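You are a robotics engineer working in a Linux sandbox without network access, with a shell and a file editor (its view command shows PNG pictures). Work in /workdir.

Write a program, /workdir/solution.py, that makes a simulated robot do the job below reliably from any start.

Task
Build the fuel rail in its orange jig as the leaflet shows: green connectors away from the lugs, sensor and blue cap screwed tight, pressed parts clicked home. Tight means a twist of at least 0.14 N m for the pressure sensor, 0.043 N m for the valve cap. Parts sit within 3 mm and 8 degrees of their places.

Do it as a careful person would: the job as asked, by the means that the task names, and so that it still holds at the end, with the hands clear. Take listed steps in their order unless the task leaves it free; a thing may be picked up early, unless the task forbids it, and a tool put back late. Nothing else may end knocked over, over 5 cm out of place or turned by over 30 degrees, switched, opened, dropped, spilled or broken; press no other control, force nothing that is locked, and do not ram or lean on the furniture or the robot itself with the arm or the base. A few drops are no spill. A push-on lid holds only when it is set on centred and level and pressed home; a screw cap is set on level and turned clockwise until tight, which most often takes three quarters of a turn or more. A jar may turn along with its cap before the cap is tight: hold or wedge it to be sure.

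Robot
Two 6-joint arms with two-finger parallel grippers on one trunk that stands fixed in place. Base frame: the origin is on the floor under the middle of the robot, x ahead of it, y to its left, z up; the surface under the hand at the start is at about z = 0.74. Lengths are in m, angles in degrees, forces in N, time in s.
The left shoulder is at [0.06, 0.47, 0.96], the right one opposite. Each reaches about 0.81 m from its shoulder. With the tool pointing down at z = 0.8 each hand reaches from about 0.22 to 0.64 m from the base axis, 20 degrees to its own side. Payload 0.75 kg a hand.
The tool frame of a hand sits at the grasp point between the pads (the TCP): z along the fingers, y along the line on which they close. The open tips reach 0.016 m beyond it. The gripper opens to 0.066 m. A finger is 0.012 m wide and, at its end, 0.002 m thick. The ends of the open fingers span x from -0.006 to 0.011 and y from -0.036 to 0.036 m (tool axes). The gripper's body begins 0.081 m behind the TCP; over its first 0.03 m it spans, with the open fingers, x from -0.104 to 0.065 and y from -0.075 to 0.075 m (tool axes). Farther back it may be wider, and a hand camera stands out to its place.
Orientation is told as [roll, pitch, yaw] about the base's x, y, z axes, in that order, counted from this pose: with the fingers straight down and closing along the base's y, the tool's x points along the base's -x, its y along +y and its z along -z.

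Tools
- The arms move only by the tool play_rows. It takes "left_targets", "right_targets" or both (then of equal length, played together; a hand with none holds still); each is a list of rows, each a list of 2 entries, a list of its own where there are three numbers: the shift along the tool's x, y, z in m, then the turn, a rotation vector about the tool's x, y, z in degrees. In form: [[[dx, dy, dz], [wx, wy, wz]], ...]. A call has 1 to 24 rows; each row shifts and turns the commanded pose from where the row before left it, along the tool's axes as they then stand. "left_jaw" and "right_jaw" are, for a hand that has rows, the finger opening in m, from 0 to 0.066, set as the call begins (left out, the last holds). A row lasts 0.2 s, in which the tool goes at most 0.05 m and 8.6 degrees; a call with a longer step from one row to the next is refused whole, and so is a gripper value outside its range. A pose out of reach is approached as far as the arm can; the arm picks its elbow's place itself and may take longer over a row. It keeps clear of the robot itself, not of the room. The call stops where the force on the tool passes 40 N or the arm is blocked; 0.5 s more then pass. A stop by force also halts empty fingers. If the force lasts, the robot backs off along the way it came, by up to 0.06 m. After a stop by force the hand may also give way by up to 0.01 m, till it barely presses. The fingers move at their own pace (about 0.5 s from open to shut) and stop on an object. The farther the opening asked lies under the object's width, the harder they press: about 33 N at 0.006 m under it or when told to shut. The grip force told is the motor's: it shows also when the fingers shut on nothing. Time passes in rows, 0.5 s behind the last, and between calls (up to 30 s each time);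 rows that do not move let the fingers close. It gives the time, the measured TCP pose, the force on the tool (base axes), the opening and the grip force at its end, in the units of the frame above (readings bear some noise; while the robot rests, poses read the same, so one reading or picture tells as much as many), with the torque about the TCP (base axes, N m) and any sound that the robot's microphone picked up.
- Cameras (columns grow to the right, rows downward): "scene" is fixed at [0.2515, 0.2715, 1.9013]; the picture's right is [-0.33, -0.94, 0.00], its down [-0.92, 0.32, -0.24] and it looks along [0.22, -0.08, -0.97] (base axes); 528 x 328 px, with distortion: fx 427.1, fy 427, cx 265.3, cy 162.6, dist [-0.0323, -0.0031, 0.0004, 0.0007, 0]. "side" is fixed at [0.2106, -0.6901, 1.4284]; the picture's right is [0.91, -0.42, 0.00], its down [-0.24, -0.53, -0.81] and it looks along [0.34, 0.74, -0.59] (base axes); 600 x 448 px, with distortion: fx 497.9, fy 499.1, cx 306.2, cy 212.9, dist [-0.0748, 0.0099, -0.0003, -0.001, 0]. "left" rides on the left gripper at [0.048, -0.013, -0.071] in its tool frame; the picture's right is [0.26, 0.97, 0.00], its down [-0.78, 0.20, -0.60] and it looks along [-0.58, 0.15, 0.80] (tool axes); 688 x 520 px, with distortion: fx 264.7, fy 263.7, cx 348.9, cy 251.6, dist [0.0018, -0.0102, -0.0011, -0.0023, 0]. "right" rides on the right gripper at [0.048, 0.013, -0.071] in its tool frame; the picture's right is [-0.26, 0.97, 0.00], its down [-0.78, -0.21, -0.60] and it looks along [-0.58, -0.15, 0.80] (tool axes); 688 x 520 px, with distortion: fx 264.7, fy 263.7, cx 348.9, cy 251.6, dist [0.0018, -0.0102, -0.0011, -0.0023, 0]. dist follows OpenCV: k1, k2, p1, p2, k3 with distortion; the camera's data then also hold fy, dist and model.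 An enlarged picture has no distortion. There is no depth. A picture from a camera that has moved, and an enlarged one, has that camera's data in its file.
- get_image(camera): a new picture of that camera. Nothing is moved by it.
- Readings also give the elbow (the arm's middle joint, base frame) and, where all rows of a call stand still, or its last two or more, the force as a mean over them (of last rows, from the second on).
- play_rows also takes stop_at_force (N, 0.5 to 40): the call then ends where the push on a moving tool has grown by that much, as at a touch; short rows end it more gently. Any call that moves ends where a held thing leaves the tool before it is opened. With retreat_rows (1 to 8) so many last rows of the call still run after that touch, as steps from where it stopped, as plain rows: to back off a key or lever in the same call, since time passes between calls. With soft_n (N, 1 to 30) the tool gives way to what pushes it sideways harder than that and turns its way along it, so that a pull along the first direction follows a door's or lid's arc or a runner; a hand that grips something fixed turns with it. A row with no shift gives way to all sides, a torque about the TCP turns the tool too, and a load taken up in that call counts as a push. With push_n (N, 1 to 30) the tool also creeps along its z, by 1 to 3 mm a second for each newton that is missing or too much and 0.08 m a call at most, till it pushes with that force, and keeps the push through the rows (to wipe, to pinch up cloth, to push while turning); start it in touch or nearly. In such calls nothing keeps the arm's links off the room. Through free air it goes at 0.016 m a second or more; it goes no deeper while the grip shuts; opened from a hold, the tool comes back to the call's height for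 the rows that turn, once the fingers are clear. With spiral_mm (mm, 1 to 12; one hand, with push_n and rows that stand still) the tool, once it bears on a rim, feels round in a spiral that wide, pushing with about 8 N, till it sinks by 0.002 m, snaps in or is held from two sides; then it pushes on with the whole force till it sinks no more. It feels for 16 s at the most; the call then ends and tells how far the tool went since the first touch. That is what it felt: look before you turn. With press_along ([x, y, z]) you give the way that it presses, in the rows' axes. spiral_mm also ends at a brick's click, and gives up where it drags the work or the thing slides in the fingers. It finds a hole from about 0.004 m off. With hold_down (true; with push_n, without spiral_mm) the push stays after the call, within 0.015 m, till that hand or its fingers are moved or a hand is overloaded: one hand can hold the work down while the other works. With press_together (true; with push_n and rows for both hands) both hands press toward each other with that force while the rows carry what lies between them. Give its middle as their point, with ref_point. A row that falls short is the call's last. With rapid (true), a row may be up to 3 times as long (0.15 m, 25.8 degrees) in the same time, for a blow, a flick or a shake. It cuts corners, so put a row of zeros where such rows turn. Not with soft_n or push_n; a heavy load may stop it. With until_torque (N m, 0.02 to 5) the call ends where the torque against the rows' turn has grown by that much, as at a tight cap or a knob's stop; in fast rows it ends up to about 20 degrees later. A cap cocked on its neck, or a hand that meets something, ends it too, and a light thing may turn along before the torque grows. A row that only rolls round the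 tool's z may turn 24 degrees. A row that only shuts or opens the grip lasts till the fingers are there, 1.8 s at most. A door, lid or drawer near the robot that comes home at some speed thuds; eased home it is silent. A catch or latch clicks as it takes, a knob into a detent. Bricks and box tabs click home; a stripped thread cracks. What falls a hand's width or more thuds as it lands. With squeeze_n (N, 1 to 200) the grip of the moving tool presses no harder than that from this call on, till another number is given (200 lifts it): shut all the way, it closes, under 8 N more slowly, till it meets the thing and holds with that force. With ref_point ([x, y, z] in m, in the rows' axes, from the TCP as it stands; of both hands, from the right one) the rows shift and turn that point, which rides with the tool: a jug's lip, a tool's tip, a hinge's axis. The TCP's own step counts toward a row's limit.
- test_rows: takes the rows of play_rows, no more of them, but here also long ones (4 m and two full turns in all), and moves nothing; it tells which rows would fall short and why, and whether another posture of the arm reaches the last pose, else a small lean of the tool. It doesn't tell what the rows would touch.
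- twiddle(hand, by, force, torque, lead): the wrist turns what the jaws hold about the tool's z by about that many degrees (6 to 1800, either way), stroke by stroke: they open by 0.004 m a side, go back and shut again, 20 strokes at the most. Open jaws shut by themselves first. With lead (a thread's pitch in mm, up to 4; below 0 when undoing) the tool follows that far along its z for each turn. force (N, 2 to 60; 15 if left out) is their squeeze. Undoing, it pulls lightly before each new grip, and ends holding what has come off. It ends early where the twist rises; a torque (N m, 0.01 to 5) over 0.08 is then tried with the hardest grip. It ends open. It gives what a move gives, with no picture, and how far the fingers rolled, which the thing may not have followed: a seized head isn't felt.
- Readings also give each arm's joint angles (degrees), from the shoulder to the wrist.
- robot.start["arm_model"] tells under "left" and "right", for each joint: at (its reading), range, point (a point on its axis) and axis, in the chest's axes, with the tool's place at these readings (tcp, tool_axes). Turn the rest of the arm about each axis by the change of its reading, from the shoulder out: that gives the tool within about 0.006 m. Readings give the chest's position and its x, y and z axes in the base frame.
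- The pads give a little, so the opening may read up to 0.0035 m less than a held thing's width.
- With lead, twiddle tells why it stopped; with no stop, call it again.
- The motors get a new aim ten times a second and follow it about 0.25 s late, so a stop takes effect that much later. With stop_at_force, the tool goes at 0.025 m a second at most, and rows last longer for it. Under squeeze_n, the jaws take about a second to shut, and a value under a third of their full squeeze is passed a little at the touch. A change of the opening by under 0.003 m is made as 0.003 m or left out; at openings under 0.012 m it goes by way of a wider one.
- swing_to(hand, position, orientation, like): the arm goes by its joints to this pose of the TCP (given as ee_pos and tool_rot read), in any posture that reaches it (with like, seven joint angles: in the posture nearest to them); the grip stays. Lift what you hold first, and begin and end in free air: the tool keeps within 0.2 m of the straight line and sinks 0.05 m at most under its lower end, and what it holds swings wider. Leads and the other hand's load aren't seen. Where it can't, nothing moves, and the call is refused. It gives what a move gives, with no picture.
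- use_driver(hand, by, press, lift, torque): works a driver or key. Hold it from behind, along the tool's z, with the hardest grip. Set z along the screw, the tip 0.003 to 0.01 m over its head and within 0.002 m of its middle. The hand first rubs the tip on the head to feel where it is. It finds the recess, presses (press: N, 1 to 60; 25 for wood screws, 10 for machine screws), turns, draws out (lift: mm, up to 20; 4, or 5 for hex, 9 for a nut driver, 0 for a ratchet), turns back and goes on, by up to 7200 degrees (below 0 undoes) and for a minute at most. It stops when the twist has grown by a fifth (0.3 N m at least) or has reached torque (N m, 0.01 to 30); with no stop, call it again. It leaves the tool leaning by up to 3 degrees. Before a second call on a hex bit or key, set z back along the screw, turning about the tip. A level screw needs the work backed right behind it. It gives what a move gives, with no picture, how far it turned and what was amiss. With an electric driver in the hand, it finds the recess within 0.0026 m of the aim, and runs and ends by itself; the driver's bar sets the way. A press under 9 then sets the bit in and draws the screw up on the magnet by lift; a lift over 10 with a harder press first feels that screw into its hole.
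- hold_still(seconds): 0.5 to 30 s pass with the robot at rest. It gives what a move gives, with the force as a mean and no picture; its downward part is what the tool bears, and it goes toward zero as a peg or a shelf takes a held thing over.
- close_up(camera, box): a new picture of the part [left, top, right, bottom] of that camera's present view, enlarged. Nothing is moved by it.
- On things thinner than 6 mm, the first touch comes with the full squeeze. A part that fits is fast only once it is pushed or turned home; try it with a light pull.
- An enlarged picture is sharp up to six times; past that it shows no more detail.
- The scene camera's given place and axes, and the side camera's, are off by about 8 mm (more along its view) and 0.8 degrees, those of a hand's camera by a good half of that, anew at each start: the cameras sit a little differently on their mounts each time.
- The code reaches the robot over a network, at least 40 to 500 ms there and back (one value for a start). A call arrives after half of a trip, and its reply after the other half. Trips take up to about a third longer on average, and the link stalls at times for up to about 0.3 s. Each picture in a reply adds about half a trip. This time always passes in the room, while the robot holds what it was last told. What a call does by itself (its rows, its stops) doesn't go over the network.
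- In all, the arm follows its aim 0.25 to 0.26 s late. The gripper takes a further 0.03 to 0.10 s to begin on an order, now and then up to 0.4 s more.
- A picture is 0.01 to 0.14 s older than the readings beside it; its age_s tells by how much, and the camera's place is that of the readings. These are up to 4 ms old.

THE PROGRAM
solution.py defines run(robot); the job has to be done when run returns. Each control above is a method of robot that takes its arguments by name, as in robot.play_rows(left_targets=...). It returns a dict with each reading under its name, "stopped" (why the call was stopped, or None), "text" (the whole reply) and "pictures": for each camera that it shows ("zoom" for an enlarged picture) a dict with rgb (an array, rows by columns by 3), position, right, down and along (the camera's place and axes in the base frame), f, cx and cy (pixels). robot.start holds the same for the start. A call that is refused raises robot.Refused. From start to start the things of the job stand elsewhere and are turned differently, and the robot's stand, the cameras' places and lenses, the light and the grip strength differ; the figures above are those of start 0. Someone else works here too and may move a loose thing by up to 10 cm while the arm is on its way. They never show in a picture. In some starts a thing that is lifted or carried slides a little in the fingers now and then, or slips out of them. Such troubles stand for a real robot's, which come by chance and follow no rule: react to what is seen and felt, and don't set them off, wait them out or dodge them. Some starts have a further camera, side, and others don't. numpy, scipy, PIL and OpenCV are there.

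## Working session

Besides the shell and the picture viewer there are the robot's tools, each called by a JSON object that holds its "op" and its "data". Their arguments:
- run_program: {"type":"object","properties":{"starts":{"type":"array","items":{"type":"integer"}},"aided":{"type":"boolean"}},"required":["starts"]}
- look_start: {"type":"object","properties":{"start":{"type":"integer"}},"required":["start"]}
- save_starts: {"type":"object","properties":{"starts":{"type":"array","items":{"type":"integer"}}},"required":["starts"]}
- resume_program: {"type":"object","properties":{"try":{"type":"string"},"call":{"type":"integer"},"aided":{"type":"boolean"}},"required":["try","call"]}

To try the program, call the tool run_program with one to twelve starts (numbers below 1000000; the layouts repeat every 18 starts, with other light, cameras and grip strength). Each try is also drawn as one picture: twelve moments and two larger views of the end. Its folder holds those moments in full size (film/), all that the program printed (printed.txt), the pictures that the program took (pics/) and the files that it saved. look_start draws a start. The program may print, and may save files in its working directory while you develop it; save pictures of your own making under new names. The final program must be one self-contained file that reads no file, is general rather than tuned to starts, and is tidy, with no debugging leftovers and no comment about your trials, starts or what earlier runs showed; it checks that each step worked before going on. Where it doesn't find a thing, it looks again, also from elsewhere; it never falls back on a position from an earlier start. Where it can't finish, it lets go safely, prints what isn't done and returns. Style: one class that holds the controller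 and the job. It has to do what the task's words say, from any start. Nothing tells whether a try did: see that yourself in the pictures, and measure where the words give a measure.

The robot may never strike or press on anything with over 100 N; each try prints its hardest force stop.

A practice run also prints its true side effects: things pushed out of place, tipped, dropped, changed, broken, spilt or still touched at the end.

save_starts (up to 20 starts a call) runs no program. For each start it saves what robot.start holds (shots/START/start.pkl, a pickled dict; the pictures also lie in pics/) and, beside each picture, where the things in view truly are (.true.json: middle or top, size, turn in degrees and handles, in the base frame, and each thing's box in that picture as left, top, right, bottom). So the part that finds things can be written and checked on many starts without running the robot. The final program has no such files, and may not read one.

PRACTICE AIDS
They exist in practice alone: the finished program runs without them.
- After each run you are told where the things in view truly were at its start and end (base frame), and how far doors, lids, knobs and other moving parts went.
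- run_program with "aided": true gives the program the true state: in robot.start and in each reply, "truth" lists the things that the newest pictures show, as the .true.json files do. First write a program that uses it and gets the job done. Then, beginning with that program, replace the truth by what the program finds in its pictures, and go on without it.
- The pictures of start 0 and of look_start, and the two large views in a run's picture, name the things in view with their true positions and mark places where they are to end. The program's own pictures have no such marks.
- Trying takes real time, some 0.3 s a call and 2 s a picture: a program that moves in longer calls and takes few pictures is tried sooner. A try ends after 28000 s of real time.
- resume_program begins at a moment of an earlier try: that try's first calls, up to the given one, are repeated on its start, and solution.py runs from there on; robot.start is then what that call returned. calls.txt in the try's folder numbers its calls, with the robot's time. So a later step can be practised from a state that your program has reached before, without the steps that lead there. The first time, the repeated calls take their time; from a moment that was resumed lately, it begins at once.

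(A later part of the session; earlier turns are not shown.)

```bash
cd /workdir; cat src/h_fit.py
```

```text
    # ------------------------------------------------------------ fitting

    @staticmethod
    def target(step):
        """The pose that the hand has to bring a step's part to."""
        return step.seat if step.cant is None else step.seat @ step.cant

    def seat_poses(self, arm, step):
        """The tool poses at which the held part is in its seat, and the effort of each."""
        part, grasps = arm.held, grasps_of(arm.held.kind)
        poses = self.target(step) @ (SPINS[:1] if part.kind in KEYED else SPINS) @ inverse(part.in_hand)
        lean = np.arctan2(-part.in_hand[0, 2], -part.in_hand[2, 2])
        drawback = grasps.drawbacks[part.grasp] + self.askew(part.kind, lean)
        costs = self.over_a_stroke(part.kind, self.delivery_effort(arm, poses))
        return poses, costs + (drawback if grasps.ends[part.grasp] == TOP else np.inf)

    @staticmethod
    def host_doubt(step):
        """How far the thing that takes a part may be from its drawn place."""
        shape, host = step.host
        to_middle = adjoint(shift(*-shape.middle) @ inverse(host) @ step.seat)
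        return to_middle @ scatter((0.8, 0.8, 0.3), 2.0 if shape is DRAWINGS['injector'] else 0.3) @ to_middle.T

    def around(self, step):
        """All that may hide some of a step's host."""
        return [(shape, pose) for shape, pose in self.fixed + self.blockers()
                if not (shape is step.host[0] and np.allclose(pose, step.host[1], atol=3))]

    def take_aim(self, arm, step):
        """Holds the part just over its seat and looks at both; gives the seat's pose as this arm has to reckon it."""
        part, (poses, costs) = arm.held, self.seat_poses(arm, step)
        seat = poses[np.argmin(costs + 0.1 * abs(self.joints(arm, poses)[0] - arm.q).max(1))] @ part.in_hand
        shape, host = step.host
        on_host, above = inverse(host) @ seat, shift(y=2.0 * (part.kind == 'bush'), z=step.depth + 9)
        if not self.travel(arm, above @ seat @ inverse(part.in_hand)):
            over_seat = np.linalg.norm((self.pose(arm) @ part.in_hand - seat)[:2, 3]) < 20
            return seat if self.slipped(arm) and over_seat else None
        for _ in range(3):
            before = part.in_hand
            view = self.picture(arm, np.vstack([self.framing(part, self.pose(arm) @ before, 8),
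                                                self.framing(part, seat, 14)]), 1.0 if part.kind == 'rail' else 2.5)
            if self.slipped(arm):
                break
            if not self.examine_held(arm, view):
                return self.set_down(arm)
            if apart(before, part.in_hand, 10, 10):
                return None
            pose = view.pose @ inverse(arm.camera) @ part.in_hand
            if part.kind != 'rail':
                fit = self.follow(view, shape, host, self.host_doubt(step), self.around(step) + [(part.drawing, pose)])
                seat = frame(seat[:3, :3], (fit.pose @ on_host)[:3, 3]) if fit.merit > LIKELY else seat
            miss = difference(above @ seat, pose)
            if np.linalg.norm(miss[:2]) < 3 and np.linalg.norm(miss[3:]) < 3 * DEG:
                break
            self.move(arm, above @ seat @ inverse(part.in_hand), 8)
        return seat

    def miss(self, arm, goal, point):
        """How far a point of the tool frame is from where it would be with the tool at the goal."""
        return carried(self.pose(arm), point) - carried(goal, point)

    def bear(self, arm, goal, point, force):
        """Pushes down at a point of the tool frame with about this force, along the line that leads to the goal."""
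        q, lower = self.joints(arm, shift(z=self.miss(arm, goal, point)[2] - np.array([0, 3])) @ goal)[0]
        way = np.sign(lower - arm.q) * (abs(lower - arm.q) > 0.05 * DEG)
        self.send(arm, [q - self.lag(arm, q, way) + self.yielding(arm, q, (0, 0, -force), point)] * 3)

    def hover(self, arm, goal, point, tolerance):
        """Comes down to a pose; as the joints' friction scatters the arm, this is repeated till a point is over its aim."""
        for attempt in range(8):
            self.drive(arm, self.straight(arm, shift(z=7) @ goal, goal, 2.4), True)
            miss = np.linalg.norm(self.miss(arm, goal, point) * (1, 1, 0.2))
            if miss < tolerance * (1 + attempt / 6) or self.slipped(arm):
                break
            self.move(arm, shift(z=7) @ goal)

    def push(self, arm, goal, point, depth, most):
        """Feeds down the last stretch to the goal with a rising force, till it clicks; gives the height that is left."""
        force, self.clicked = 3.0, False
        if self.miss(arm, goal, point)[2] > depth + 2:
            self.hover(arm, shift(z=depth + 2) @ goal, point, 1.1)
        height = self.miss(arm, goal, point)[2]
        while force <= (most if height < depth - RIM else min(most, 11)) and height > (-4 if most > 9 else -1.5):
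            if self.clicked or self.slipped(arm):
                break
            self.bear(arm, goal, point, force)
            before, height = height, self.miss(arm, goal, point)[2]
            force += 0 if before - height > 1 else 2 if force < 9 else 3
        self.anchor(arm)
        return height

    def spin_path(self, arm, pose, start, end):
        """The joint path that turns the held part, at this pose, about its axis from one angle to another."""
        angles = np.linspace(start, end, int(abs(end - start) / (7.6 * DEG)) + 2)[1:]
        return list(self.joints(arm, pose @ turn('z', angles) @ inverse(arm.held.in_hand))[0])

    def stroke(self, arm, pose, start, end, push=0.0):
        """Turns the hand clockwise about the part's axis; gives the torque, in N m, that the wrist reads at the end."""
        self.send(arm, self.aims(arm, self.spin_path(arm, pose, start, end), push)[0])
        return -arm.told[:3, 2] @ self.reading[arm.name + '_torque']

    def spin_range(self, arm, seat):
        """The angles between which the arm can turn the held part with ease, half a turn apart at most."""
        angles = np.arange(-12, 13) * 15 * DEG
        costs = self.delivery_effort(arm, seat @ turn('z', angles) @ inverse(arm.held.in_hand))
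        _, low, high = min((costs[i:j + 1].max() - 0.3 * (j - i) + 0.02 * i, i, j)
                           for i in range(13) for j in range(max(12, i + 3), i + 13))
        return angles[high], angles[low]

    def screw(self, arm, step, seat, height):
        """Turns the held part by more than its thread's length, and on till the fingers slip on it; tells if tight."""
        part, opening = arm.held, grasps_of(arm.held.kind).openings[arm.held.grasp]
        (high, low), pitch = self.spin_range(arm, seat), PITCHES[part.kind] / (2 * np.pi)
        pose, slips = shift(z=height) @ seat, 0
        self.stroke(arm, pose, 0, low, push=3)
        self.anchor(arm)
        self.grip(arm, opening)
        self.drive(arm, self.spin_path(arm, pose, low, low + 30 * DEG))
        idle = [self.stroke(arm, pose, low + angle * DEG, low + (angle - 10) * DEG) for angle in (30, 20, 10)]
        for height in np.arange(height + pitch * (2 * low - high), -3.5, pitch * (low - high)):
            pose, arm.jaw = shift(z=max(height, 0.5)) @ seat, opening
            self.anchor(arm)
            self.drive(arm, [arm.q] * 3 + self.spin_path(arm, pose, low, high))
            self.grip(arm, 0.0)
            twist = self.stroke(arm, pose, high, low)
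            idle += [twist] * int(height > 0.5)
            slips = slips + 1 if twist - np.median(idle) > SLIP_TWIST and not self.slipped(arm) else 0
            if slips >= 2 and height < -1.3:
                start = min(high, low + 90 * DEG)
                return part.kind == 'valve cap' or self.tighten(arm, seat, start, low, np.median(idle))
        return False

    def tighten(self, arm, seat, start, end, idle):
        """Takes the sensor by its hexagon and turns it in small steps till the twist is well over what is asked."""
        in_hand = arm.held.in_hand
        pose = shift(z=HEXAGON_HEIGHT - carried(inverse(in_hand), (PAD_X, 0, BITES[0][0]))[2]) @ seat
        self.anchor(arm)
        self.grip(arm, HEXAGON_OPENING)
        self.drive(arm, self.spin_path(arm, seat, end, start))
        self.move(arm, pose @ turn('z', start) @ inverse(in_hand), 4, True)
        self.grip(arm, 0.0)
        angles = np.arange(start, end, -4 * DEG)
        tight = any(self.stroke(arm, pose, a, b) - idle > SENSOR_TWIST for a, b in zip(angles, angles[1:]))
        self.grip(arm, HEXAGON_OPENING)
        return tight

    def inspect(self, arm, step):
        """Looks at the part that was left in a seat; gives its fit, measured against its host."""
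        part, (shape, host) = step.part, step.host
        view = self.picture(arm, self.framing(part, part.pose, 14), 1.5 if part.kind == 'rail' else 3)
        base = self.follow(view, shape, host, self.host_doubt(step), self.around(step))
        error = base.pose @ inverse(host) if base.merit > LIKELY else np.eye(4)
        lean, spin = 1.0 if step.cant is None else 8.0, 1.0 if part.kind in KEYED else 15.0
        to_middle = adjoint(shift(z=5 - part.drawing.middle[2]))
        doubt = to_middle @ scatter((0.6, 0.6, 1.5), (lean, lean, spin)) @ to_middle.T
        poses = error @ np.array([part.pose, step.seat, self.target(step)])
        fit = self.follow(view, part.drawing, poses, doubt, self.fixed + self.blockers(part))
        fit.pose = inverse(error) @ fit.pose
        return fit

    def check(self, arm, step, home):
        """Decides from a look at it whether a step is done, or its part is to be pressed again, or has gone astray."""
        part = step.part
        fits = [self.inspect(arm, step)] if self.covered(part, self.pose(arm) @ arm.camera) < 0.3 else []
        while len(fits) < 3 and not any(fit.merit > SURE for fit in fits):
            fits.append(self.inspect(self.look_at(part), step))
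        fit = max(fits, key=lambda option: option.merit)
        part.pose = fit.pose if fit.merit > LIKELY else part.pose
        offset, lean = difference(step.seat, part.pose), slant(part.pose)
        awry = max(lean, abs(offset[5]) * (part.kind in KEYED))
        if fit.merit <= LIKELY and not home:
            step.part = None
            self.look_for(part)
        elif np.linalg.norm(offset[:3]) < 2.2 and awry < (1.5 if part.kind == 'rail' else 6) * DEG:
            step.done = home or part.kind in LAID
        elif part.kind == 'rail' or np.linalg.norm(offset[:2]) > 4 or lean > 35 * DEG:
            step.part = None
        if step.done and part.kind in KEYED:
            part.pose = step.seat

    def reclaim(self, step):
        """Looks whether a part that has gone missing sits in this step's seat."""
        missing = [part for part in self.loose(step.kind) if part.pose is None]
        if missing and not step.part and not any(arm.held for arm in self.arms):
            part = step.part = missing[0]
            part.pose = step.seat
            fit = self.inspect(self.look_at(part), step)
            step.part, part.pose = (part, fit.pose) if fit.merit > PLAIN and part.kind != 'rail' else (None, None)

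    def stand_up(self, arm, hole):
        """Lets go of a bush that stands aslant in its hole, and lifts its head upright with the lower fingertip."""
        self.grip(arm, grasps_of('bush').openings[arm.held.grasp])
        pose = self.pose(arm)
        inward = pose[:3, 1] * np.sign(pose[2, 1])
        gap = hole + (0, 0, BUSH_HEAD[1]) - carried(pose, (PAD_X, 0, TIP)) + arm.opening / 2 * inward
        way = unit(inward * (1, 1, 0))
        self.move(arm, shift(*(gap @ way - BUSH_HEAD[0]) * way + (0, 0, gap[2])) @ pose, 2)

    def fit(self, arm, step, seat):
        """Lays, presses or screws the held part into its seat, and checks it; one that won't go in is kept in hand."""
        part, depth = arm.held, step.depth - (self.target(step) - step.seat)[2, 3]
        most = PUSHES.get(part.kind, 30) if step.cant is None else 5
        height = self.push(arm, seat @ inverse(part.in_hand), part.in_hand[:3, 3], depth, most)
        home = self.clicked
        if self.slipped(arm):
            height = 0.0
        elif not home and height > depth - RIM:
            self.move(arm, shift(z=10) @ self.pose(arm), 5)
            return
        elif part.kind in PITCHES:
            home = self.screw(arm, step, seat, height)
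            self.anchor(arm)
        elif step.cant is not None and not home:
            self.stand_up(arm, (seat + step.seat - self.target(step))[:3, 3])
        step.part, part.pose = part, shift(z=0 if home else max(height, 0)) @ step.seat @ turn('z', heading(seat))
        self.let_go(arm, 50 if part.kind in ('rail', 'sensor') else 35)
        self.check(arm, step, home)

    def press(self, step):
        """Presses a part that stands loose in its seat home with the tip of one finger."""
        part, count = step.part, 1500
        top, astray = [carried(pose, (0, 0, part.drawing.corners[:, 2].max())) for pose in (step.seat, part.pose)]
        poses = hand_turns(self.rng, count, 35)
        points = np.c_[PAD_X + np.clip(-40 * poses[:, 2, 0], -4, 4), self.rng.choice((-1, 1), count) * (OPEN / 2 + 1),
                       np.full(count, TIP)]
        poses[:, :3, 3] = top - (poses[:, :3, :3] @ points[:, :, None])[:, :, 0]
        touches = shift(*astray - top) @ poses
        costs = np.array([self.effort(arm, poses, (OPEN, OPEN), part) + 8 * abs(poses[:, 2, 1]) +
                          np.minimum(self.effort(arm, touches, (OPEN, OPEN), part), 10) / 2 +
                          0.3 * abs(self.joints(arm, poses)[0] - arm.q).max(1) for arm in self.arms])
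        index, k = np.unravel_index(costs.argmin(), costs.shape)
        arm, touch = self.arms[index], touches[k]
        arm.jaw = OPEN
        if costs.min() < np.inf and self.travel(arm, shift(z=15) @ touch):
            self.move(arm, shift(z=1) @ touch, 3, True)
            self.bear(arm, touch, points[k], 4)
            self.push(arm, poses[k], points[k], step.depth + 10, 33)
            self.move(arm, self.pose(arm) @ shift(z=-35), 12)
            self.check(arm, step, self.clicked)

    # ------------------------------------------------------------ the job

    def loose(self, kind=None):
        return [part for part in self.parts if kind in (None, part.kind) and
                not any(step.part is part for step in self.steps)]

    def last_step(self, part):
        """The number of the last step that may need this part."""
        return max(k for k, step in enumerate(self.steps) if step.kind == part.kind)

    def room_at(self, part, offset=(0, 0, 0)):
        """The least effort of gripping a part where it lies, or beside that place."""
        grasps = grasps_of(part.kind)
        poses = shift(*offset) @ part.pose @ inverse(grasps.poses)
        return min((self.effort(arm, poses, grasps.spans, part) + grasps.drawbacks).min() for arm in self.arms)

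    def set_down(self, arm):
        """Empties a hand onto the table."""
        for _ in range(3):
            if self.still_holds(arm):
                self.put_down(arm, self.fitting_efforts(arm.held, self.steps[self.last_step(arm.held)].seat))
        if self.still_holds(arm):
            self.lower(arm)

    def set_aside(self, part):
        """Moves a part to a free place on the table."""
        for _ in range(3):
            arm = self.pick(part, self.fitting_efforts(part, self.steps[self.last_step(part)].seat))
            if arm:
                return self.set_down(arm)

    def make_way(self):
        """Moves the parts that lie in the way of the work, or that would be hard to get at by the time they're needed."""
        for part in self.loose():
            if part.pose is None or part.kind == 'rail' or (abs(part.pose[:2, 3]) > (330, 170)).any():
                continue
            points = carried(part.pose, part.drawing.skin)
            cover, effort = self.heights(points, 5, part), self.room_at(part)
            with self.as_built([step for step in self.steps[:self.last_step(part)] if not step.done]):
                hindered = (self.heights(points, 5, part) > cover).any() or self.room_at(part) > effort + SETTING
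            if hindered:
                self.set_aside(part)

    def plan_shove(self, part, way):
        """The effort, the arm and the first pose of a stroke of the shut fingers that moves a part this way."""
        points, count = carried(part.pose, part.drawing.skin), 40000
        sunk = [(self.heights(points + gone * way, 0, part) > points[:, 2] + 1).mean() for gone in (0, 8, 20)]
        starts, options = hand_turns(self.rng, count, 52), [(np.inf, None, None)]
        starts[:, :3, 3] = self.rng.choice(points, count) - self.rng.uniform(4, 14, (count, 1)) * way - \
            starts[:, :3, :3] @ (PAD_X, 0, TIP)
        hulls, tips = [carried(part.pose, hull) for hull in part.drawing.hulls], fingers(0)[fingers(0)[:, 2] > -8]
        for arm in self.arms if max(sunk) < sunk[0] + 0.04 else ():
            poses = starts[self.joints(arm, starts)[1] & (starts[:, 2, 3] > 0)][:1500]
            costs = np.max([self.effort(arm, shift(*gone * way) @ poses, (0, 0), part) for gone in (0, 15, 30)], axis=0)
            off_middle = np.cross((poses @ shift(PAD_X, 0, TIP))[:, :3, 3] - carried(part.pose, part.drawing.middle), way)
            costs += np.linalg.norm(off_middle, axis=1) / 2.5
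            rows = np.argsort(costs)[:500]
            spots = tips @ np.swapaxes(poses[rows, :3, :3], 1, 2) + poses[rows, None, :3, 3]
            gaps, bites = [distance_from(hulls, spots + gone * way).min(1) for gone in (0, 12)]
            costs = costs[rows] + np.maximum(bites + 4, 0) - 3 * way @ unit(self.shoulder(arm) - points.mean(0))
            options += [(cost, arm, pose) for cost, pose, fit in zip(costs, poses[rows], (gaps > 1.5) & (bites < -2)) if fit]
        return min(options, key=lambda option: option[0])

    def shove(self, part):
        """Pushes a part that no hand can grip a little way along the table."""
        options, room = [], self.room_at(part)
        for way in SPINS[::2, :3, 0]:
            rooms = np.array([self.room_at(part, gone * way) for gone in (20, 45)])
            cost, arm, start = self.plan_shove(part, way) if rooms.min() <= room - 0.5 else (np.inf, None, None)
            if cost < np.inf:
                options.append((cost + np.minimum(rooms, 15) @ (0.7, 0.5) + self.rng.uniform(0, 1.5), way, arm, start))
        if not options:
            return
        (_, way, arm, start), before = min(options, key=lambda option: option[0]), part.pose
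        arm.jaw = OPEN
        self.travel(arm, self.standoff(arm, start, part))
        if self.examine(arm, part):
            start, arm.jaw = shift(*(part.pose - before)[:2, 3]) @ start, 0.0
            if self.travel(arm, shift(z=30) @ start) and self.move(arm, start, 6, True):
                self.move(arm, shift(*30 * way) @ start, 3)
                self.move(arm, shift(z=40) @ self.pose(arm), 12)
                part.pose = shift(*22 * way) @ part.pose
            self.grip(arm, OPEN)
        self.look_for(part)

    def free(self, part):
        """Makes room for the fingers at a part: its nearest neighbour is moved away, or else the part itself."""
        points = carried(part.pose, part.drawing.skin)
        gaps = [(distance_from([carried(other.pose, hull) for hull in other.drawing.hulls], points).min(), other)
                for other in self.loose() if other is not part and other.pose is not None and other.kind != 'rail']
        for gap, other in sorted(gaps, key=lambda pair: pair[0]):
            if gap < 30 and self.room_at(other) < 8:
                return self.set_aside(other)
        return self.shove(part)

    def fetch(self, step):
        """Gets a part for a step into a hand that can fit it; gives that arm."""
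        searches = meetings = 0
        for _ in range(14):
            arm = next((arm for arm in self.arms if self.still_holds(arm)), None)
            known = [part for part in self.loose(step.kind) if part.pose is not None]
            fitting = self.fitting_efforts(self.loose(step.kind)[0], self.target(step))
            if arm:
                own = self.seat_poses(arm, step)[1].min()
                if own < fitting.min() + SETTING + 1:
                    return arm
                meetings += 1
                by_foot = grasps_of(step.kind).ends[arm.held.grasp] == FOOT
                meeting = self.plan_meeting(arm, fitting) if by_foot and meetings % 4 else None
                if meeting and meeting.cost < np.inf and meeting.fitting < fitting.min() + SETTING + 2:
                    self.hand_over(arm, meeting)
                elif not self.put_down(arm, fitting):
                    if own < np.inf:
                        return arm
                    self.set_down(arm)
            elif len(known) < len(self.loose(step.kind)) and searches < (1 if known else 3):
                searches += 1
                self.survey()
            elif known:
                efforts = [self.picking_efforts(part, part.pose, fitting).min() for part in known]
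                self.pick(known[np.argmin(np.minimum(efforts, self.rng.uniform(40, 50, len(known))))], fitting)
        return None

    def plan_cant(self, step):
        """Where no hand can bring a bush in upright, it is stood aslant in the mouth of its hole; gives that slant."""
        part = self.loose(step.kind)[0]
        best, least = None, self.fitting_efforts(part, step.seat).min()
        for tilt, towards in product((8, 14, 20, 26) if step.kind == 'bush' else (), range(0, 181, 15)):
            cant, drawback = shift(z=7.8) @ turn('z', towards * DEG) @ turn('y', tilt * DEG) @ shift(z=-4), 4 + tilt / 5
            if least > drawback:
                cost = drawback + self.fitting_efforts(part, step.seat @ cant).min()
                best, least = (cant, cost) if cost < least else (best, least)
        return best

    def refit(self, step):
        """Grips a part again that stands in its seat but isn't home, and fits it from there."""
        part, seat = step.part, step.part.pose.copy()
        arm = self.take(part, self.fitting_efforts(part, step.seat))
        step.part = part if part.pose is not None and np.allclose(part.pose[:2, 3], seat[:2, 3], atol=3) else None
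        if arm:
            seat = self.pose(arm) @ part.in_hand
            self.fit(arm, step, shift(*seat[:2, 3], step.seat[2, 3]) @ turn('z', heading(seat)))

    def perform(self, step):
        """Carries out one step, in several attempts if need be; tells whether it is done."""
        self.make_way()
        step.cant = self.plan_cant(step)
        for _ in range(9):
            self.reclaim(step)
            if step.part and step.kind in (*PITCHES, 'ring'):
                self.refit(step)
            elif step.part:
                self.press(step)
            else:
                arm = self.fetch(step)
                if arm is None:
                    break
                seat = self.take_aim(arm, step)
                if seat is not None:
                    self.fit(arm, step, seat)
            if step.done:
                break
        return step.done

    def run(self):
        try:
            if self.get_ready():
                for _ in range(2):
                    if any(part.pose is None for part in self.parts):
                        self.survey()
                all(self.perform(step) for step in self.steps)
        except self.robot.Refused as refusal:
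            print('The robot refused a move:', refusal)
        with suppress(self.robot.Refused):
            for arm in self.arms:
                self.set_down(arm)
            for arm in self.arms:
                self.park(arm)
        missing = [step.kind for step in self.steps if not step.done]
        print('Not done: ' + ', '.join(missing) + '.' if missing else 'The fuel rail is built.')


def run(robot):
    FuelRailJob(robot).run()
```

```bash
cd /workdir; cat src/d_control.py
```

```text
# ---------------------------------------------------------------- controller and job

PICTURE = np.array([688.0, 520.0])
MAP_CORNER, MAP_SIZE = np.array([-1000, -700]), (1500, 2000)
ARM_DOUBT = np.r_[60, 60, 8, np.array([0.5, 0.5, 4, 2, 1, 1, 4, 3, 4]) * DEG, 0.5, 0.4, 0.7, np.array([0.3] * 3) * DEG]
POSE_NOISE = scatter(0.3, 0.08)
SAG = np.array([0, 0.225, 0.13, 1.0, 0.6, 1.0]) * DEG
FRICTION = np.array([0.15, 0.7, 0.33, 0.25, 0.25, 0.25]) * DEG
OPEN = 66.0
WEIGHTS = {'rail': 4.0}
SQUEEZES = {'ring': 1.5}
PUSHES = {'rail': 9, 'valve cap': 7, 'sensor': 7, 'ring': 7, 'nozzle cap': 7}
PITCHES = {'valve cap': 1.2, 'sensor': 1.5}
KEYED, LYING, LAID = ('rail', 'injector'), ('injector', 'sensor', 'bush'), ('rail', 'ring', 'nozzle cap')
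HANDING, SETTING = 2.5, 3.5
RIM = 1.3
SLIP_TWIST, SENSOR_TWIST = 0.06, 0.26
HEXAGON_HEIGHT, HEXAGON_OPENING = 17.0, 36.0
BUSH_HEAD = (9.3, 19.0)
COUNTS = {'injector': 4, 'ring': 4, 'nozzle cap': 4, 'bush': 2}
LIKELY, SURE, PLAIN = 0.45, 0.55, 0.62


def leaflet():
    """The steps in their order: what goes where, how far it has to go in, and the drawing and pose of its host."""
    def step(kind, host, x, y, entry, seat):
        return Record(kind=kind, host=host, seat=host[1] @ shift(x, y, seat), depth=entry - seat,
                      cant=None, part=None, done=False)

    rail = DRAWINGS['rail'], RAIL_SEAT
    injectors = [step('injector', rail, x, 0, 32, 21) for x in CUPS]
    nozzles = [(DRAWINGS['injector'], injector.seat) for injector in injectors]
    return [step('rail', (FIXTURE, np.eye(4)), 0, 0, 39, 26), step('inlet cap', rail, 179, 0, 58, 43),
            step('damper', rail, 93, 0, 28, 17.5), step('valve cap', rail, -93, 0, 36, 28.4),
            step('sensor', rail, 0, 0, 28, 19.6), *[step('bush', rail, x, LUG_HOLE, 10, 2.8) for x in (-93, 93)], *injectors,
            *[step('ring', nozzle, 0, 0, 78.3, 55) for nozzle in nozzles],
            *[step('nozzle cap', nozzle, 0, 0, 78.3, 65) for nozzle in nozzles]]


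class FuelRailJob:
    """Calibrates both arms on the jig, finds the parts and builds them in, in the leaflet's order."""

    def __init__(self, robot):
        self.robot, self.reading = robot, robot.start
        self.rng = np.random.default_rng(0)
        self.base = shift(z=-TABLE_HEIGHT)
        self.fixed, self.barred = [], np.zeros(MAP_SIZE, np.uint8)
        self.parts = [Record(kind=kind, drawing=shape, weight=WEIGHTS.get(kind, 0.2), pose=None)
                      for kind, shape in DRAWINGS.items() for _ in range(COUNTS.get(kind, 1))]
        self.steps, self.maps, self.clicked, self.rail_heading = leaflet(), {}, False, None
        self.arms = [self.new_arm(name, side) for name, side in SIDES.items()]

    # ------------------------------------------------------------ readings and calibration

    def new_arm(self, name, side):
        shoulder = shift(*np.round(np.array(self.reading['chest position']) * 1000) + [60, -470 * side, 0])
        arm = Record(name=name, side=side, shoulder=shoulder, errors=np.zeros(18), doubt=np.diag(ARM_DOUBT ** 2),
                     sightings=[], bias=np.zeros((2, 6)), grey=np.full(3, 128.0), held=None, jaw=OPEN, pinned=False,
                     setbacks=[])
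        self.read(arm)
        arm.command = arm.told
        arm.camera = arm.told_camera = inverse(shoulder @ links(side, arm.q)[-1]) @ \
            self.camera_pose(self.reading['pictures'][name])
        return arm

    @staticmethod
    def camera_pose(picture):
        axes = Rotation.from_matrix(np.c_[picture['right'], picture['down'], picture['along']]).as_matrix()
        return frame(axes, np.array(picture['position']) * 1000)

    def read(self, arm):
        """Takes the newest readings; the tool's pose is told more finely than the joints, so both are used."""
        name = arm.name
        rotation = Rotation.from_euler('xyz', self.reading[name + '_tool_rot'], degrees=True).as_matrix()
        arm.told = frame(rotation @ FINGERS_DOWN, np.array(self.reading[name + '_ee_pos']) * 1000)
        q = np.delete(self.reading[name + '_joint angles'], 2) * DEG
        frames = arm.shoulder @ links(arm.side, q)
        weights = np.repeat([0.0075, 1], 3)
        slopes = adjoint(frame(frames[-1, :3, :3].T, 0)) @ jacobian(arm.side, frames, frames[-1, :3, 3])
        arm.q = q + np.linalg.lstsq(np.vstack([slopes * weights[:, None], np.eye(6)]),
                                    np.r_[difference(frames[-1], arm.told) * weights, np.zeros(6)], rcond=None)[0]
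        arm.opening = self.reading[name + '_grip_width'] * 1000

    def call(self, control, **arguments):
        self.reading = getattr(self.robot, control)(**arguments)
        self.clicked |= any(line.startswith('heard') and ('snap' in line or 'click' in line)
                            for line in self.reading['text'].splitlines())
        for arm in self.arms:
            self.read(arm)
        return self.reading

    def frames(self, arm, q):
        """The true frames of the joints and the tool at these joint readings."""
        frames = self.base @ arm.shoulder @ nudge(arm.errors[:6]) @ links(arm.side, q + arm.errors[6:12])
        frames[-1] = frames[-1] @ nudge(arm.errors[12:])
        return frames

    def pose(self, arm, q=None):
        return self.frames(arm, arm.q if q is None else q)[-1]

    def shoulder(self, arm):
        return self.frames(arm, arm.q)[0, :3, 3]

    def joints(self, arm, poses):
        """The joint readings that truly bring the tool to these poses, and whether the arm can take them."""
        root = self.base @ arm.shoulder @ nudge(arm.errors[:6])
        q, reached = joints_for(arm.side, inverse(root) @ poses @ inverse(nudge(arm.errors[12:])))
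        q = q - arm.errors[6:12]
        return q, reached & ((q > JOINT_LIMITS[0]) & (q < JOINT_LIMITS[1])).all(-1)

    def camera_slopes(self, arm, q):
        """The camera's pose, and how it changes with each of the arm's errors."""
        frames = self.frames(arm, q)
        camera = frames[-1] @ arm.camera
        slopes = np.c_[adjoint(inverse(camera) @ self.base @ arm.shoulder @ nudge(arm.errors[:6])),
                       adjoint(frame(camera[:3, :3].T, 0)) @ jacobian(arm.side, frames, camera[:3, 3]),
                       adjoint(inverse(arm.camera))]
        return camera, slopes

    def calibrate(self, arm, rounds):
        """Fits the arm's errors to all its sightings of the jig, trusting those less that stand out."""
        for _ in range(rounds):
            normal, pull = np.diag(ARM_DOUBT ** -2.0), -arm.errors / ARM_DOUBT ** 2
            for sighting in arm.sightings:
                camera, slopes = self.camera_slopes(arm, sighting.q)
                miss = difference(camera, sighting.camera)
                weight = sighting.weight / (1 + (rounds == 1) * miss @ sighting.weight @ miss / 30)
                normal += slopes.T @ weight @ slopes
                pull += slopes.T @ weight @ miss
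            arm.doubt = np.linalg.inv(normal)
            arm.errors = arm.errors + arm.doubt @ pull

    # ------------------------------------------------------------ pictures

    def picture(self, arm, points=None, zoom=1.0, middle=PICTURE / 2):
        """A view from the arm's camera, enlarged round a pixel, or round points of the world as far as they fit."""
        if points is not None:
            in_camera = carried(inverse(self.pose(arm) @ arm.camera), np.reshape(points, (-1, 3)))
            pixels = project(self.lenses[arm.name], in_camera)
            middle = (pixels.min(0) + pixels.max(0)) / 2
            zoom = np.clip((PICTURE / (np.ptp(pixels, axis=0) + 1)).min(), 1, zoom)
        corner = np.clip(middle - PICTURE / zoom / 2, 0, PICTURE - PICTURE / zoom)
        box = np.r_[corner, corner + PICTURE / zoom].round().tolist()
        return self.view_of(arm, self.robot.close_up(camera=arm.name, box=box)['pictures']['zoom'])

    def view_of(self, arm, shot):
        tool = inverse(arm.shoulder) @ self.camera_pose(shot) @ inverse(arm.told_camera)
        view = Record(arm=arm, q=joints_for(arm.side, tool)[0], opening=arm.opening, focal=shot['f'],
                      centre=np.array([shot['cx'], shot['cy']]), masked=np.ones(shot['rgb'].shape[:2], np.uint8))
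        view.pose = self.pose(arm, view.q) @ arm.camera
        view.masked[4:-4, 4:-4] = 0
        for side in (1, -1):
            for k in range(len(FINGER) - 1):
                corners = carried(inverse(arm.camera), finger_corners(side, arm.opening, FINGER[k:k + 2]))
                fill(view.masked, project(view, corners), 1)
        view.masked = cv2.dilate(view.masked, np.ones((7, 7), np.uint8))
        pixels = np.argwhere(view.masked[::12, ::12] == 0) * 12
        spots = on_level(view, pixels[:, ::-1], 0.0)
        on_table = (self.heights(spots, 20) == 0) & self.on_bench(spots)
        if on_table.sum() > 150:
            arm.grey = np.median(shot['rgb'][tuple(pixels[on_table].T)], axis=0) + 1.0
        view.tones = tones_of(shot['rgb'], arm.grey)
        return view

    def on_bench(self, points, margin=0.0):
        x, y, _ = np.moveaxis(carried(inverse(self.base), points), -1, 0)
        return (x > 200 + margin) & (x < 820 - margin) & (abs(y) < 690 - margin)

    def find_camera(self, arm):
        """Finds where the camera sits on its hand from the fingers' edges at three openings."""
        shots = []
        for opening in (OPEN, 45.0, 24.0):
            self.grip(arm, opening)
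            view = self.picture(arm, carried(self.pose(arm), (0, 0, 5)), 2.2)
            view.masked[4:-4, 4:-4] = 0
            shots.append((view, fingertip_drawing(arm.opening)))
        doubt, best = scatter(3.5, 0.5), None
        to_camera = adjoint(inverse(arm.told_camera))
        for view, fingers in shots[:2] * 2:
            view.pose = arm.told_camera
            at_middle = adjoint(shift(*-fingers.middle) @ arm.told_camera)
            pose = search(view, fingers, np.eye(4), at_middle @ doubt @ at_middle.T, self.rng)
            fits = []
            for other, drawn in shots:
                other.pose = arm.told_camera
                at_middle = adjoint(shift(*-drawn.middle) @ arm.told_camera)
                fits.append(refine([other], drawn, pose, at_middle @ scatter(3.5, 0.3) @ at_middle.T,
                                   (5, 3, 2, 1.5, 1.2), expected=np.eye(4)))
            score = np.mean([fit.score for fit in fits])
            if best is None or score > best.score:
                evidence = sum(fit.evidence for fit in fits) + to_camera.T @ np.linalg.inv(doubt) @ to_camera * 1e-3
                step = np.linalg.solve(evidence, sum(fit.evidence @ difference(pose, fit.pose) for fit in fits))
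                best = Record(score=score, pose=pose @ nudge(step))
            if best.score > 0.7:
                break
        arm.camera = inverse(best.pose) @ arm.told_camera
        return best.score

    def sight_jig(self, view, doubt=None):
        """Looks for the jig in a view; where it is found, the view's pose and the arm's calibration are mended."""
        arm = view.arm
        view.pose, slopes = self.camera_slopes(arm, view.q)
        to_middle = adjoint(shift(*-FIXTURE.middle) @ view.pose)
        if doubt is None:
            doubt = to_middle @ (slopes @ arm.doubt @ slopes.T + 4 * POSE_NOISE) @ to_middle.T
        blockers = self.blockers()
        for attempt in range(3):
            start = np.eye(4)
            if attempt or np.trace(doubt[:3, :3]) > 3:
                start = search(view, FIXTURE, start, doubt * (1 + attempt), self.rng, blockers)
            fit = refine([view], FIXTURE, start, doubt * 9, (2, 1.5, 1, 1, 0.8), blockers, np.eye(4))
            if fit.count < 60:
                break
            if fit.score > 0.66:
                view.pose = inverse(fit.pose) @ view.pose
                to_camera = adjoint(view.pose)
                doubt = np.linalg.inv(to_camera.T @ fit.evidence @ to_camera + np.linalg.inv(scatter(50, 10)))
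                arm.sightings.append(Record(q=view.q, camera=view.pose, weight=np.linalg.inv(doubt + POSE_NOISE)))
                self.calibrate(arm, 3 if len(arm.sightings) < 5 else 1)
                return True
        return False

    # ------------------------------------------------------------ room to move

    def blockers(self, but=None):
        return [(part.drawing, part.pose) for part in self.parts if part is not but and part.pose is not None]

    def heights(self, points, margin, but=None):
        """The height of the highest thing within a margin of each point."""
        things = self.fixed + self.blockers(but)
        state = b''.join(pose.round(1).tobytes() for _, pose in things)
        if state not in self.maps:
            heights = self.barred.copy()
            hulls = [carried(pose, hull) for shape, pose in things for hull in shape.hulls]
            for hull in sorted(hulls, key=lambda corners: corners[:, 2].max()):
                fill(heights, hull[:, :2] - MAP_CORNER, int(np.clip(hull[:, 2].max().round(), 0, 255)))
            self.maps = dict(list(self.maps.items())[-1:] + [(state, {0: heights})])
        maps = self.maps[state]
        if margin not in maps:
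            maps[margin] = cv2.dilate(maps[0], disc(margin) if margin < 8 else square(2 * margin + 1))
        cells = np.clip((points[..., :2] - MAP_CORNER).round().astype(int), 0, np.array(MAP_SIZE[::-1]) - 1)
        return maps[margin][cells[..., 1], cells[..., 0]]

    def headroom(self, poses, points, margin, but=None, floor=0):
        """How high the lowest of some points that ride with the tool stays over what lies under it."""
        spots = points @ np.swapaxes(poses[..., :3, :3], -1, -2) + poses[..., None, :3, 3]
        heights = self.heights(spots, margin, but)
        return (spots[..., 2] - np.where(heights == 255, 330, np.maximum(heights, floor, dtype=float))).min(-1)

    @contextmanager
    def as_built(self, steps):
        """For the while, the parts of these steps count as standing in their seats."""
        fixed, self.fixed = self.fixed, self.fixed + [(DRAWINGS[step.kind], step.seat) for step in steps]
        yield
        self.fixed = fixed

    def riders(self, arm):
        """Points on the hand and on what it holds."""
        points = [fingers(max(arm.jaw, arm.opening))[::3], HAND_SKIN[::2]]
        if arm.held:
            points.append(carried(arm.held.in_hand, arm.held.drawing.skin))
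        return np.vstack(points)

    # ------------------------------------------------------------ motion

    def yielding(self, arm, q, force, point):
        """How far the joints give under a force at a point of the tool frame."""
        frames = self.frames(arm, q)
        return jacobian(arm.side, frames, carried(frames[-1], point))[:3].T @ force / JOINT_STIFFNESS

    def lag(self, arm, q, way):
        """How far the joints stay off their aim after moving one way (1, -1) or while they rest (0)."""
        sag = SAG * weight_torques(arm.side, q)
        if arm.held:
            sag = sag + self.yielding(arm, q, (0, 0, -arm.held.weight), arm.held.in_hand[:3, 3])
        return sag - way * (FRICTION + [0, 0.3, 0, 0, 0, 0] * abs(sag)) + arm.bias[0] + way * arm.bias[1]

    def send(self, arm, aims, **options):
        """Plays joint aims as rows; tells whether they ran through."""
        poses, last = [], arm.command
        for aim in aims:
            pose = arm.shoulder @ links(arm.side, aim)[-1]
            step = difference(last, pose)
            count = int(max(np.linalg.norm(step[:3]) / 49, np.linalg.norm(step[3:]) / (8.5 * DEG))) + 1
            poses += [last @ nudge(step * (k + 1) / count) for k in range(count)]
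            last = pose
        for batch in np.array_split(poses, (len(poses) + 23) // 24):
            steps = [difference(a, b) for a, b in zip([arm.command, *batch], batch)]
            rows = [[(step[:3] / 1000).tolist(), (step[3:] / DEG).tolist()] for step in steps]
            reply = self.call('play_rows', **{arm.name + '_targets': rows, arm.name + '_jaw': arm.jaw / 1000},
                              **options)
            arm.command = batch[-1]
            if reply['stopped'] or np.linalg.norm(arm.command[:3, 3] - arm.told[:3, 3]) > 45:
                arm.command = arm.told
                self.anchor(arm)
                return False
        return True

    def anchor(self, arm):
        """Orders the arm to where it is: this takes off any push, and makes its commanded pose known anew."""
        aim = arm.q - self.lag(arm, arm.q, 0)
        pose = arm.shoulder @ links(arm.side, aim)[-1]
        angles = Rotation.from_matrix(pose[:3, :3] @ FINGERS_DOWN).as_euler('xyz', degrees=True)
        with suppress(self.robot.Refused):
            self.call('swing_to', hand=arm.name, position=(pose[:3, 3] / 1000).tolist(), orientation=angles.tolist(),
                      like=np.insert(aim / DEG, 2, 0).tolist())
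            arm.command = pose

    def overloaded(self, arm, q):
        return arm.held is not None and shoulder_load(q, arm.held.weight) > SHOULDER_LIFTS + 0.2

    def spared(self, arm, path):
        """Far out, the shoulder holds a heavy load but can't raise it: there the elbow has to make the height."""
        eased = [arm.q]
        for q in path:
            if q[1] < eased[-1][1] and self.overloaded(arm, eased[-1]):
                wanted, held = self.frames(arm, q), np.r_[q[0], eased[-1][1], q[2:]]
                for _ in range(4):
                    elbow, wrist = self.frames(arm, held)[[2, 4], :3, 3]
                    held[2] += (wrist[2] - wanted[4, 2, 3]) / np.linalg.norm((wrist - elbow)[:2])
                    held[2] = max(held[2], JOINT_LIMITS[0, 2] + 8 * DEG)
                q = self.joints(arm, shift(*(self.frames(arm, held)[4, :3, 3] - wanted[4, :3, 3])) @ wanted[-1])[0]
                q[1] = held[1]
            eased.append(q)
        return eased[1:]

    def aims(self, arm, path, push=0.0):
        """Aims that lead each joint along a path by its friction, and press the fingertips down; the last way too."""
        aims, way = [], np.zeros(6)
        for last, q in zip([arm.q, *path], path):
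            way = np.clip(way + (q - last) / (0.03 * DEG), -1, 1)
            aims.append(q - self.lag(arm, q, way) + self.yielding(arm, q, (0, 0, -push), (PAD_X, 0, TIP)))
        return aims, way

    def drive(self, arm, path, exact=False):
        """Takes the joints along a path, and leaves them where they don't creep."""
        if exact:
            self.anchor(arm)
        path = self.spared(arm, path)
        (aims, way), last = self.aims(arm, path), path[-1]
        moved = abs(last - arm.q) > 0.25 * DEG
        arrived = self.send(arm, aims + aims[-1:] * (2 if exact else 1) + [last - self.lag(arm, last, 0)])
        if arrived and exact:
            miss = np.clip(arm.q - last, -0.4 * DEG, 0.4 * DEG) * moved
            arm.bias += 0.1 * np.array([miss, miss * way])
        return arrived

    def straight(self, arm, start, goal, step):
        """The joint path along a straight line of the tool."""
        way = difference(start, goal)
        count = int(max(np.linalg.norm(way[:3]) / step, np.linalg.norm(way[3:]) / (min(step / 4, 7) * DEG))) + 1
        return list(self.joints(arm, np.array([start @ nudge(way * (k + 1) / count) for k in range(count)]))[0])

    def move(self, arm, goal, step=20.0, exact=False):
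        return self.drive(arm, self.straight(arm, self.pose(arm), goal, step), exact)

    def crossing(self, arm, start, goal, count):
        """The joint path from one pose to another; the rail is kept level on it, by turning about the wrist."""
        path = np.linspace(*self.joints(arm, np.array([start, goal]))[0], count + 1)
        if not arm.held or arm.held.kind != 'rail':
            return list(path)
        wrists, in_hand = self.pose(arm, path) @ shift(z=-HAND), arm.held.in_hand[:3, :3]
        angles = Rotation.from_matrix(wrists[:, :3, :3] @ in_hand).as_euler('ZYX')
        angles[:, 1:] = np.linspace(angles[0, 1:], angles[-1, 1:], count + 1)
        wrists[:, :3, :3] = Rotation.from_euler('ZYX', angles).as_matrix() @ in_hand.T
        return list(self.joints(arm, wrists @ shift(z=HAND))[0])

    def route(self, arm, goal):
        """The joint path up, across as low as is safe, and down to a pose, and how much headroom it lacks."""
        start, riders = self.pose(arm), self.riders(arm)
        level, lack = min(start[2, 3], goal[2, 3]), 0.0
        pace, floor = (0.6, 0) if arm.held and arm.held.kind == 'rail' else (1.0, 25)
        for _ in range(8):
            level += np.clip(lack + 2, 8, 60) * (lack > 0)
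            tops = [shift(z=max(level - pose[2, 3], 0)) @ pose for pose in (start, goal)]
            probes = self.pose(arm, np.array(self.spared(arm, self.crossing(arm, *tops, 20))))
            steps = np.array([difference(u, v) for u, v in zip(probes, probes[1:])])
            length = np.linalg.norm(steps[:, :3], axis=1).sum()
            lack = min(22, 8 + length / 8) - self.headroom(probes, riders, 20, floor=floor * (length > 150)).min()
            if lack <= 0:
                break
        turning, rise = np.linalg.norm(steps[:, 3:], axis=1).sum(), arm.q[1] - self.joints(arm, goal)[0][1]
        count = int(max(length / 42, turning / (7.8 * DEG), rise / (4.5 * DEG)) / pace) + 1
        path = self.straight(arm, start, tops[0], 35 * pace) if tops[0][2, 3] > start[2, 3] else []
        path += self.crossing(arm, *tops, count)[1:]
        if tops[1][2, 3] > goal[2, 3]:
            path += self.straight(arm, tops[1], goal, 30 * pace)
        before = path[-2] if len(path) > 1 else arm.q
        return path[:-1] + [0.75 * path[-1] + 0.25 * before, path[-1]], lack

    def tucked(self, arm, shoulder):
        """The path to a pose with the shoulder at this angle and under little load, in which the rail lies level."""
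        count, part = 60000, arm.held
        waist, elbow, yaw, roll = self.rng.uniform((20, 40, -180, -14), (80, 115, 180, 14), (count, 4)).T * DEG
        wrists = self.pose(arm, np.c_[waist, np.full(count, shoulder), elbow, np.zeros((count, 3))]) @ shift(z=-HAND)
        poses = turn('z', yaw) @ turn('x', roll) @ inverse(part.in_hand)
        poses[:, :3, 3] = wrists[:, :3, 3] + HAND * poses[:, :3, 2]
        q, usable = self.joints(arm, poses)
        loads = shoulder_load(q, part.weight) - SHOULDER_LIFTS
        usable &= (loads < 0.2) & (poses[:, 2, 3] > 40) & (poses[:, 2, 3] < 180)
        for end in (-190, 190):
            usable &= self.on_bench((poses @ part.in_hand @ shift(x=end))[:, :3, 3], -20)
        costs = 6 * np.maximum(loads + 0.5, 0) + abs(roll) + abs(q - arm.q) @ (1, 0, 0, 0.3, 0, 0.5) + strain(q) / 2
        rows = np.flatnonzero(usable)[np.argsort(costs[usable])[:3000]]
        rows = rows[self.headroom(poses[rows], self.riders(arm)[::2], 20) > 12]
        routes = (self.route(arm, pose) for pose in poses[np.r_[rows[:20], rows[20::20]][:60]])
        return next((path for path, lack in routes if lack < 8 and np.max(path, axis=0)[4] < JOINT_LIMITS[1, 4]), None)

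    def relieve(self, arm):
        """Swings the rail away from the back of the bench, draws it in under the forearm, and so raises the shoulder."""
        self.drive(arm, self.route(arm, self.pose(arm, np.r_[max(arm.q[0], 56 * DEG), arm.q[1:]]))[0])
        for shoulder in (arm.q[1], 28 * DEG):
            path = None if self.slipped(arm) else self.tucked(arm, shoulder)
            if path is None or not self.drive(arm, path):
                return

    def travel(self, arm, goal, exact=False, alone=True):
        """Goes to a pose after the other arm has made room; a stop by the joints' friction is tried again."""
        if alone:
            self.park(self.other(arm))
        for _ in range(4):
            if self.overloaded(arm, arm.q) and self.joints(arm, goal)[0][1] < arm.q[1] - 1.5 * DEG:
                self.relieve(arm)
                arm.pinned = self.overloaded(arm, arm.q)
            elif self.drive(arm, self.route(arm, goal)[0], exact):
                return not self.slipped(arm)
            if self.slipped(arm):
                break
        return False

    def grip(self, arm, opening, **options):
        arm.jaw = opening
        still = [[[0, 0, 0], [0, 0, 0]]]
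        self.call('play_rows', **{arm.name + '_targets': still, arm.name + '_jaw': opening / 1000}, **options)

    def park(self, arm):
        pose = self.base @ frame(FINGERS_DOWN, (250, -600 * arm.side, TABLE_HEIGHT + 270))
        if np.linalg.norm(self.pose(arm)[:3, 3] - pose[:3, 3]) > 40:
            self.travel(arm, pose, alone=False)

    def other(self, arm):
        return self.arms[arm is self.arms[0]]

    def facing(self, arm, point, distance, turns, aside=-0.12):
        """Tool poses, turned as given, from which the camera sees a point just past the fingertips."""
        poses = np.array(turns)
        poses[..., :3, 3] = point - poses[..., :3, :3] @ (arm.camera[:3, 3] + distance * unit(np.array([aside, 0, 1])))
        return poses
```

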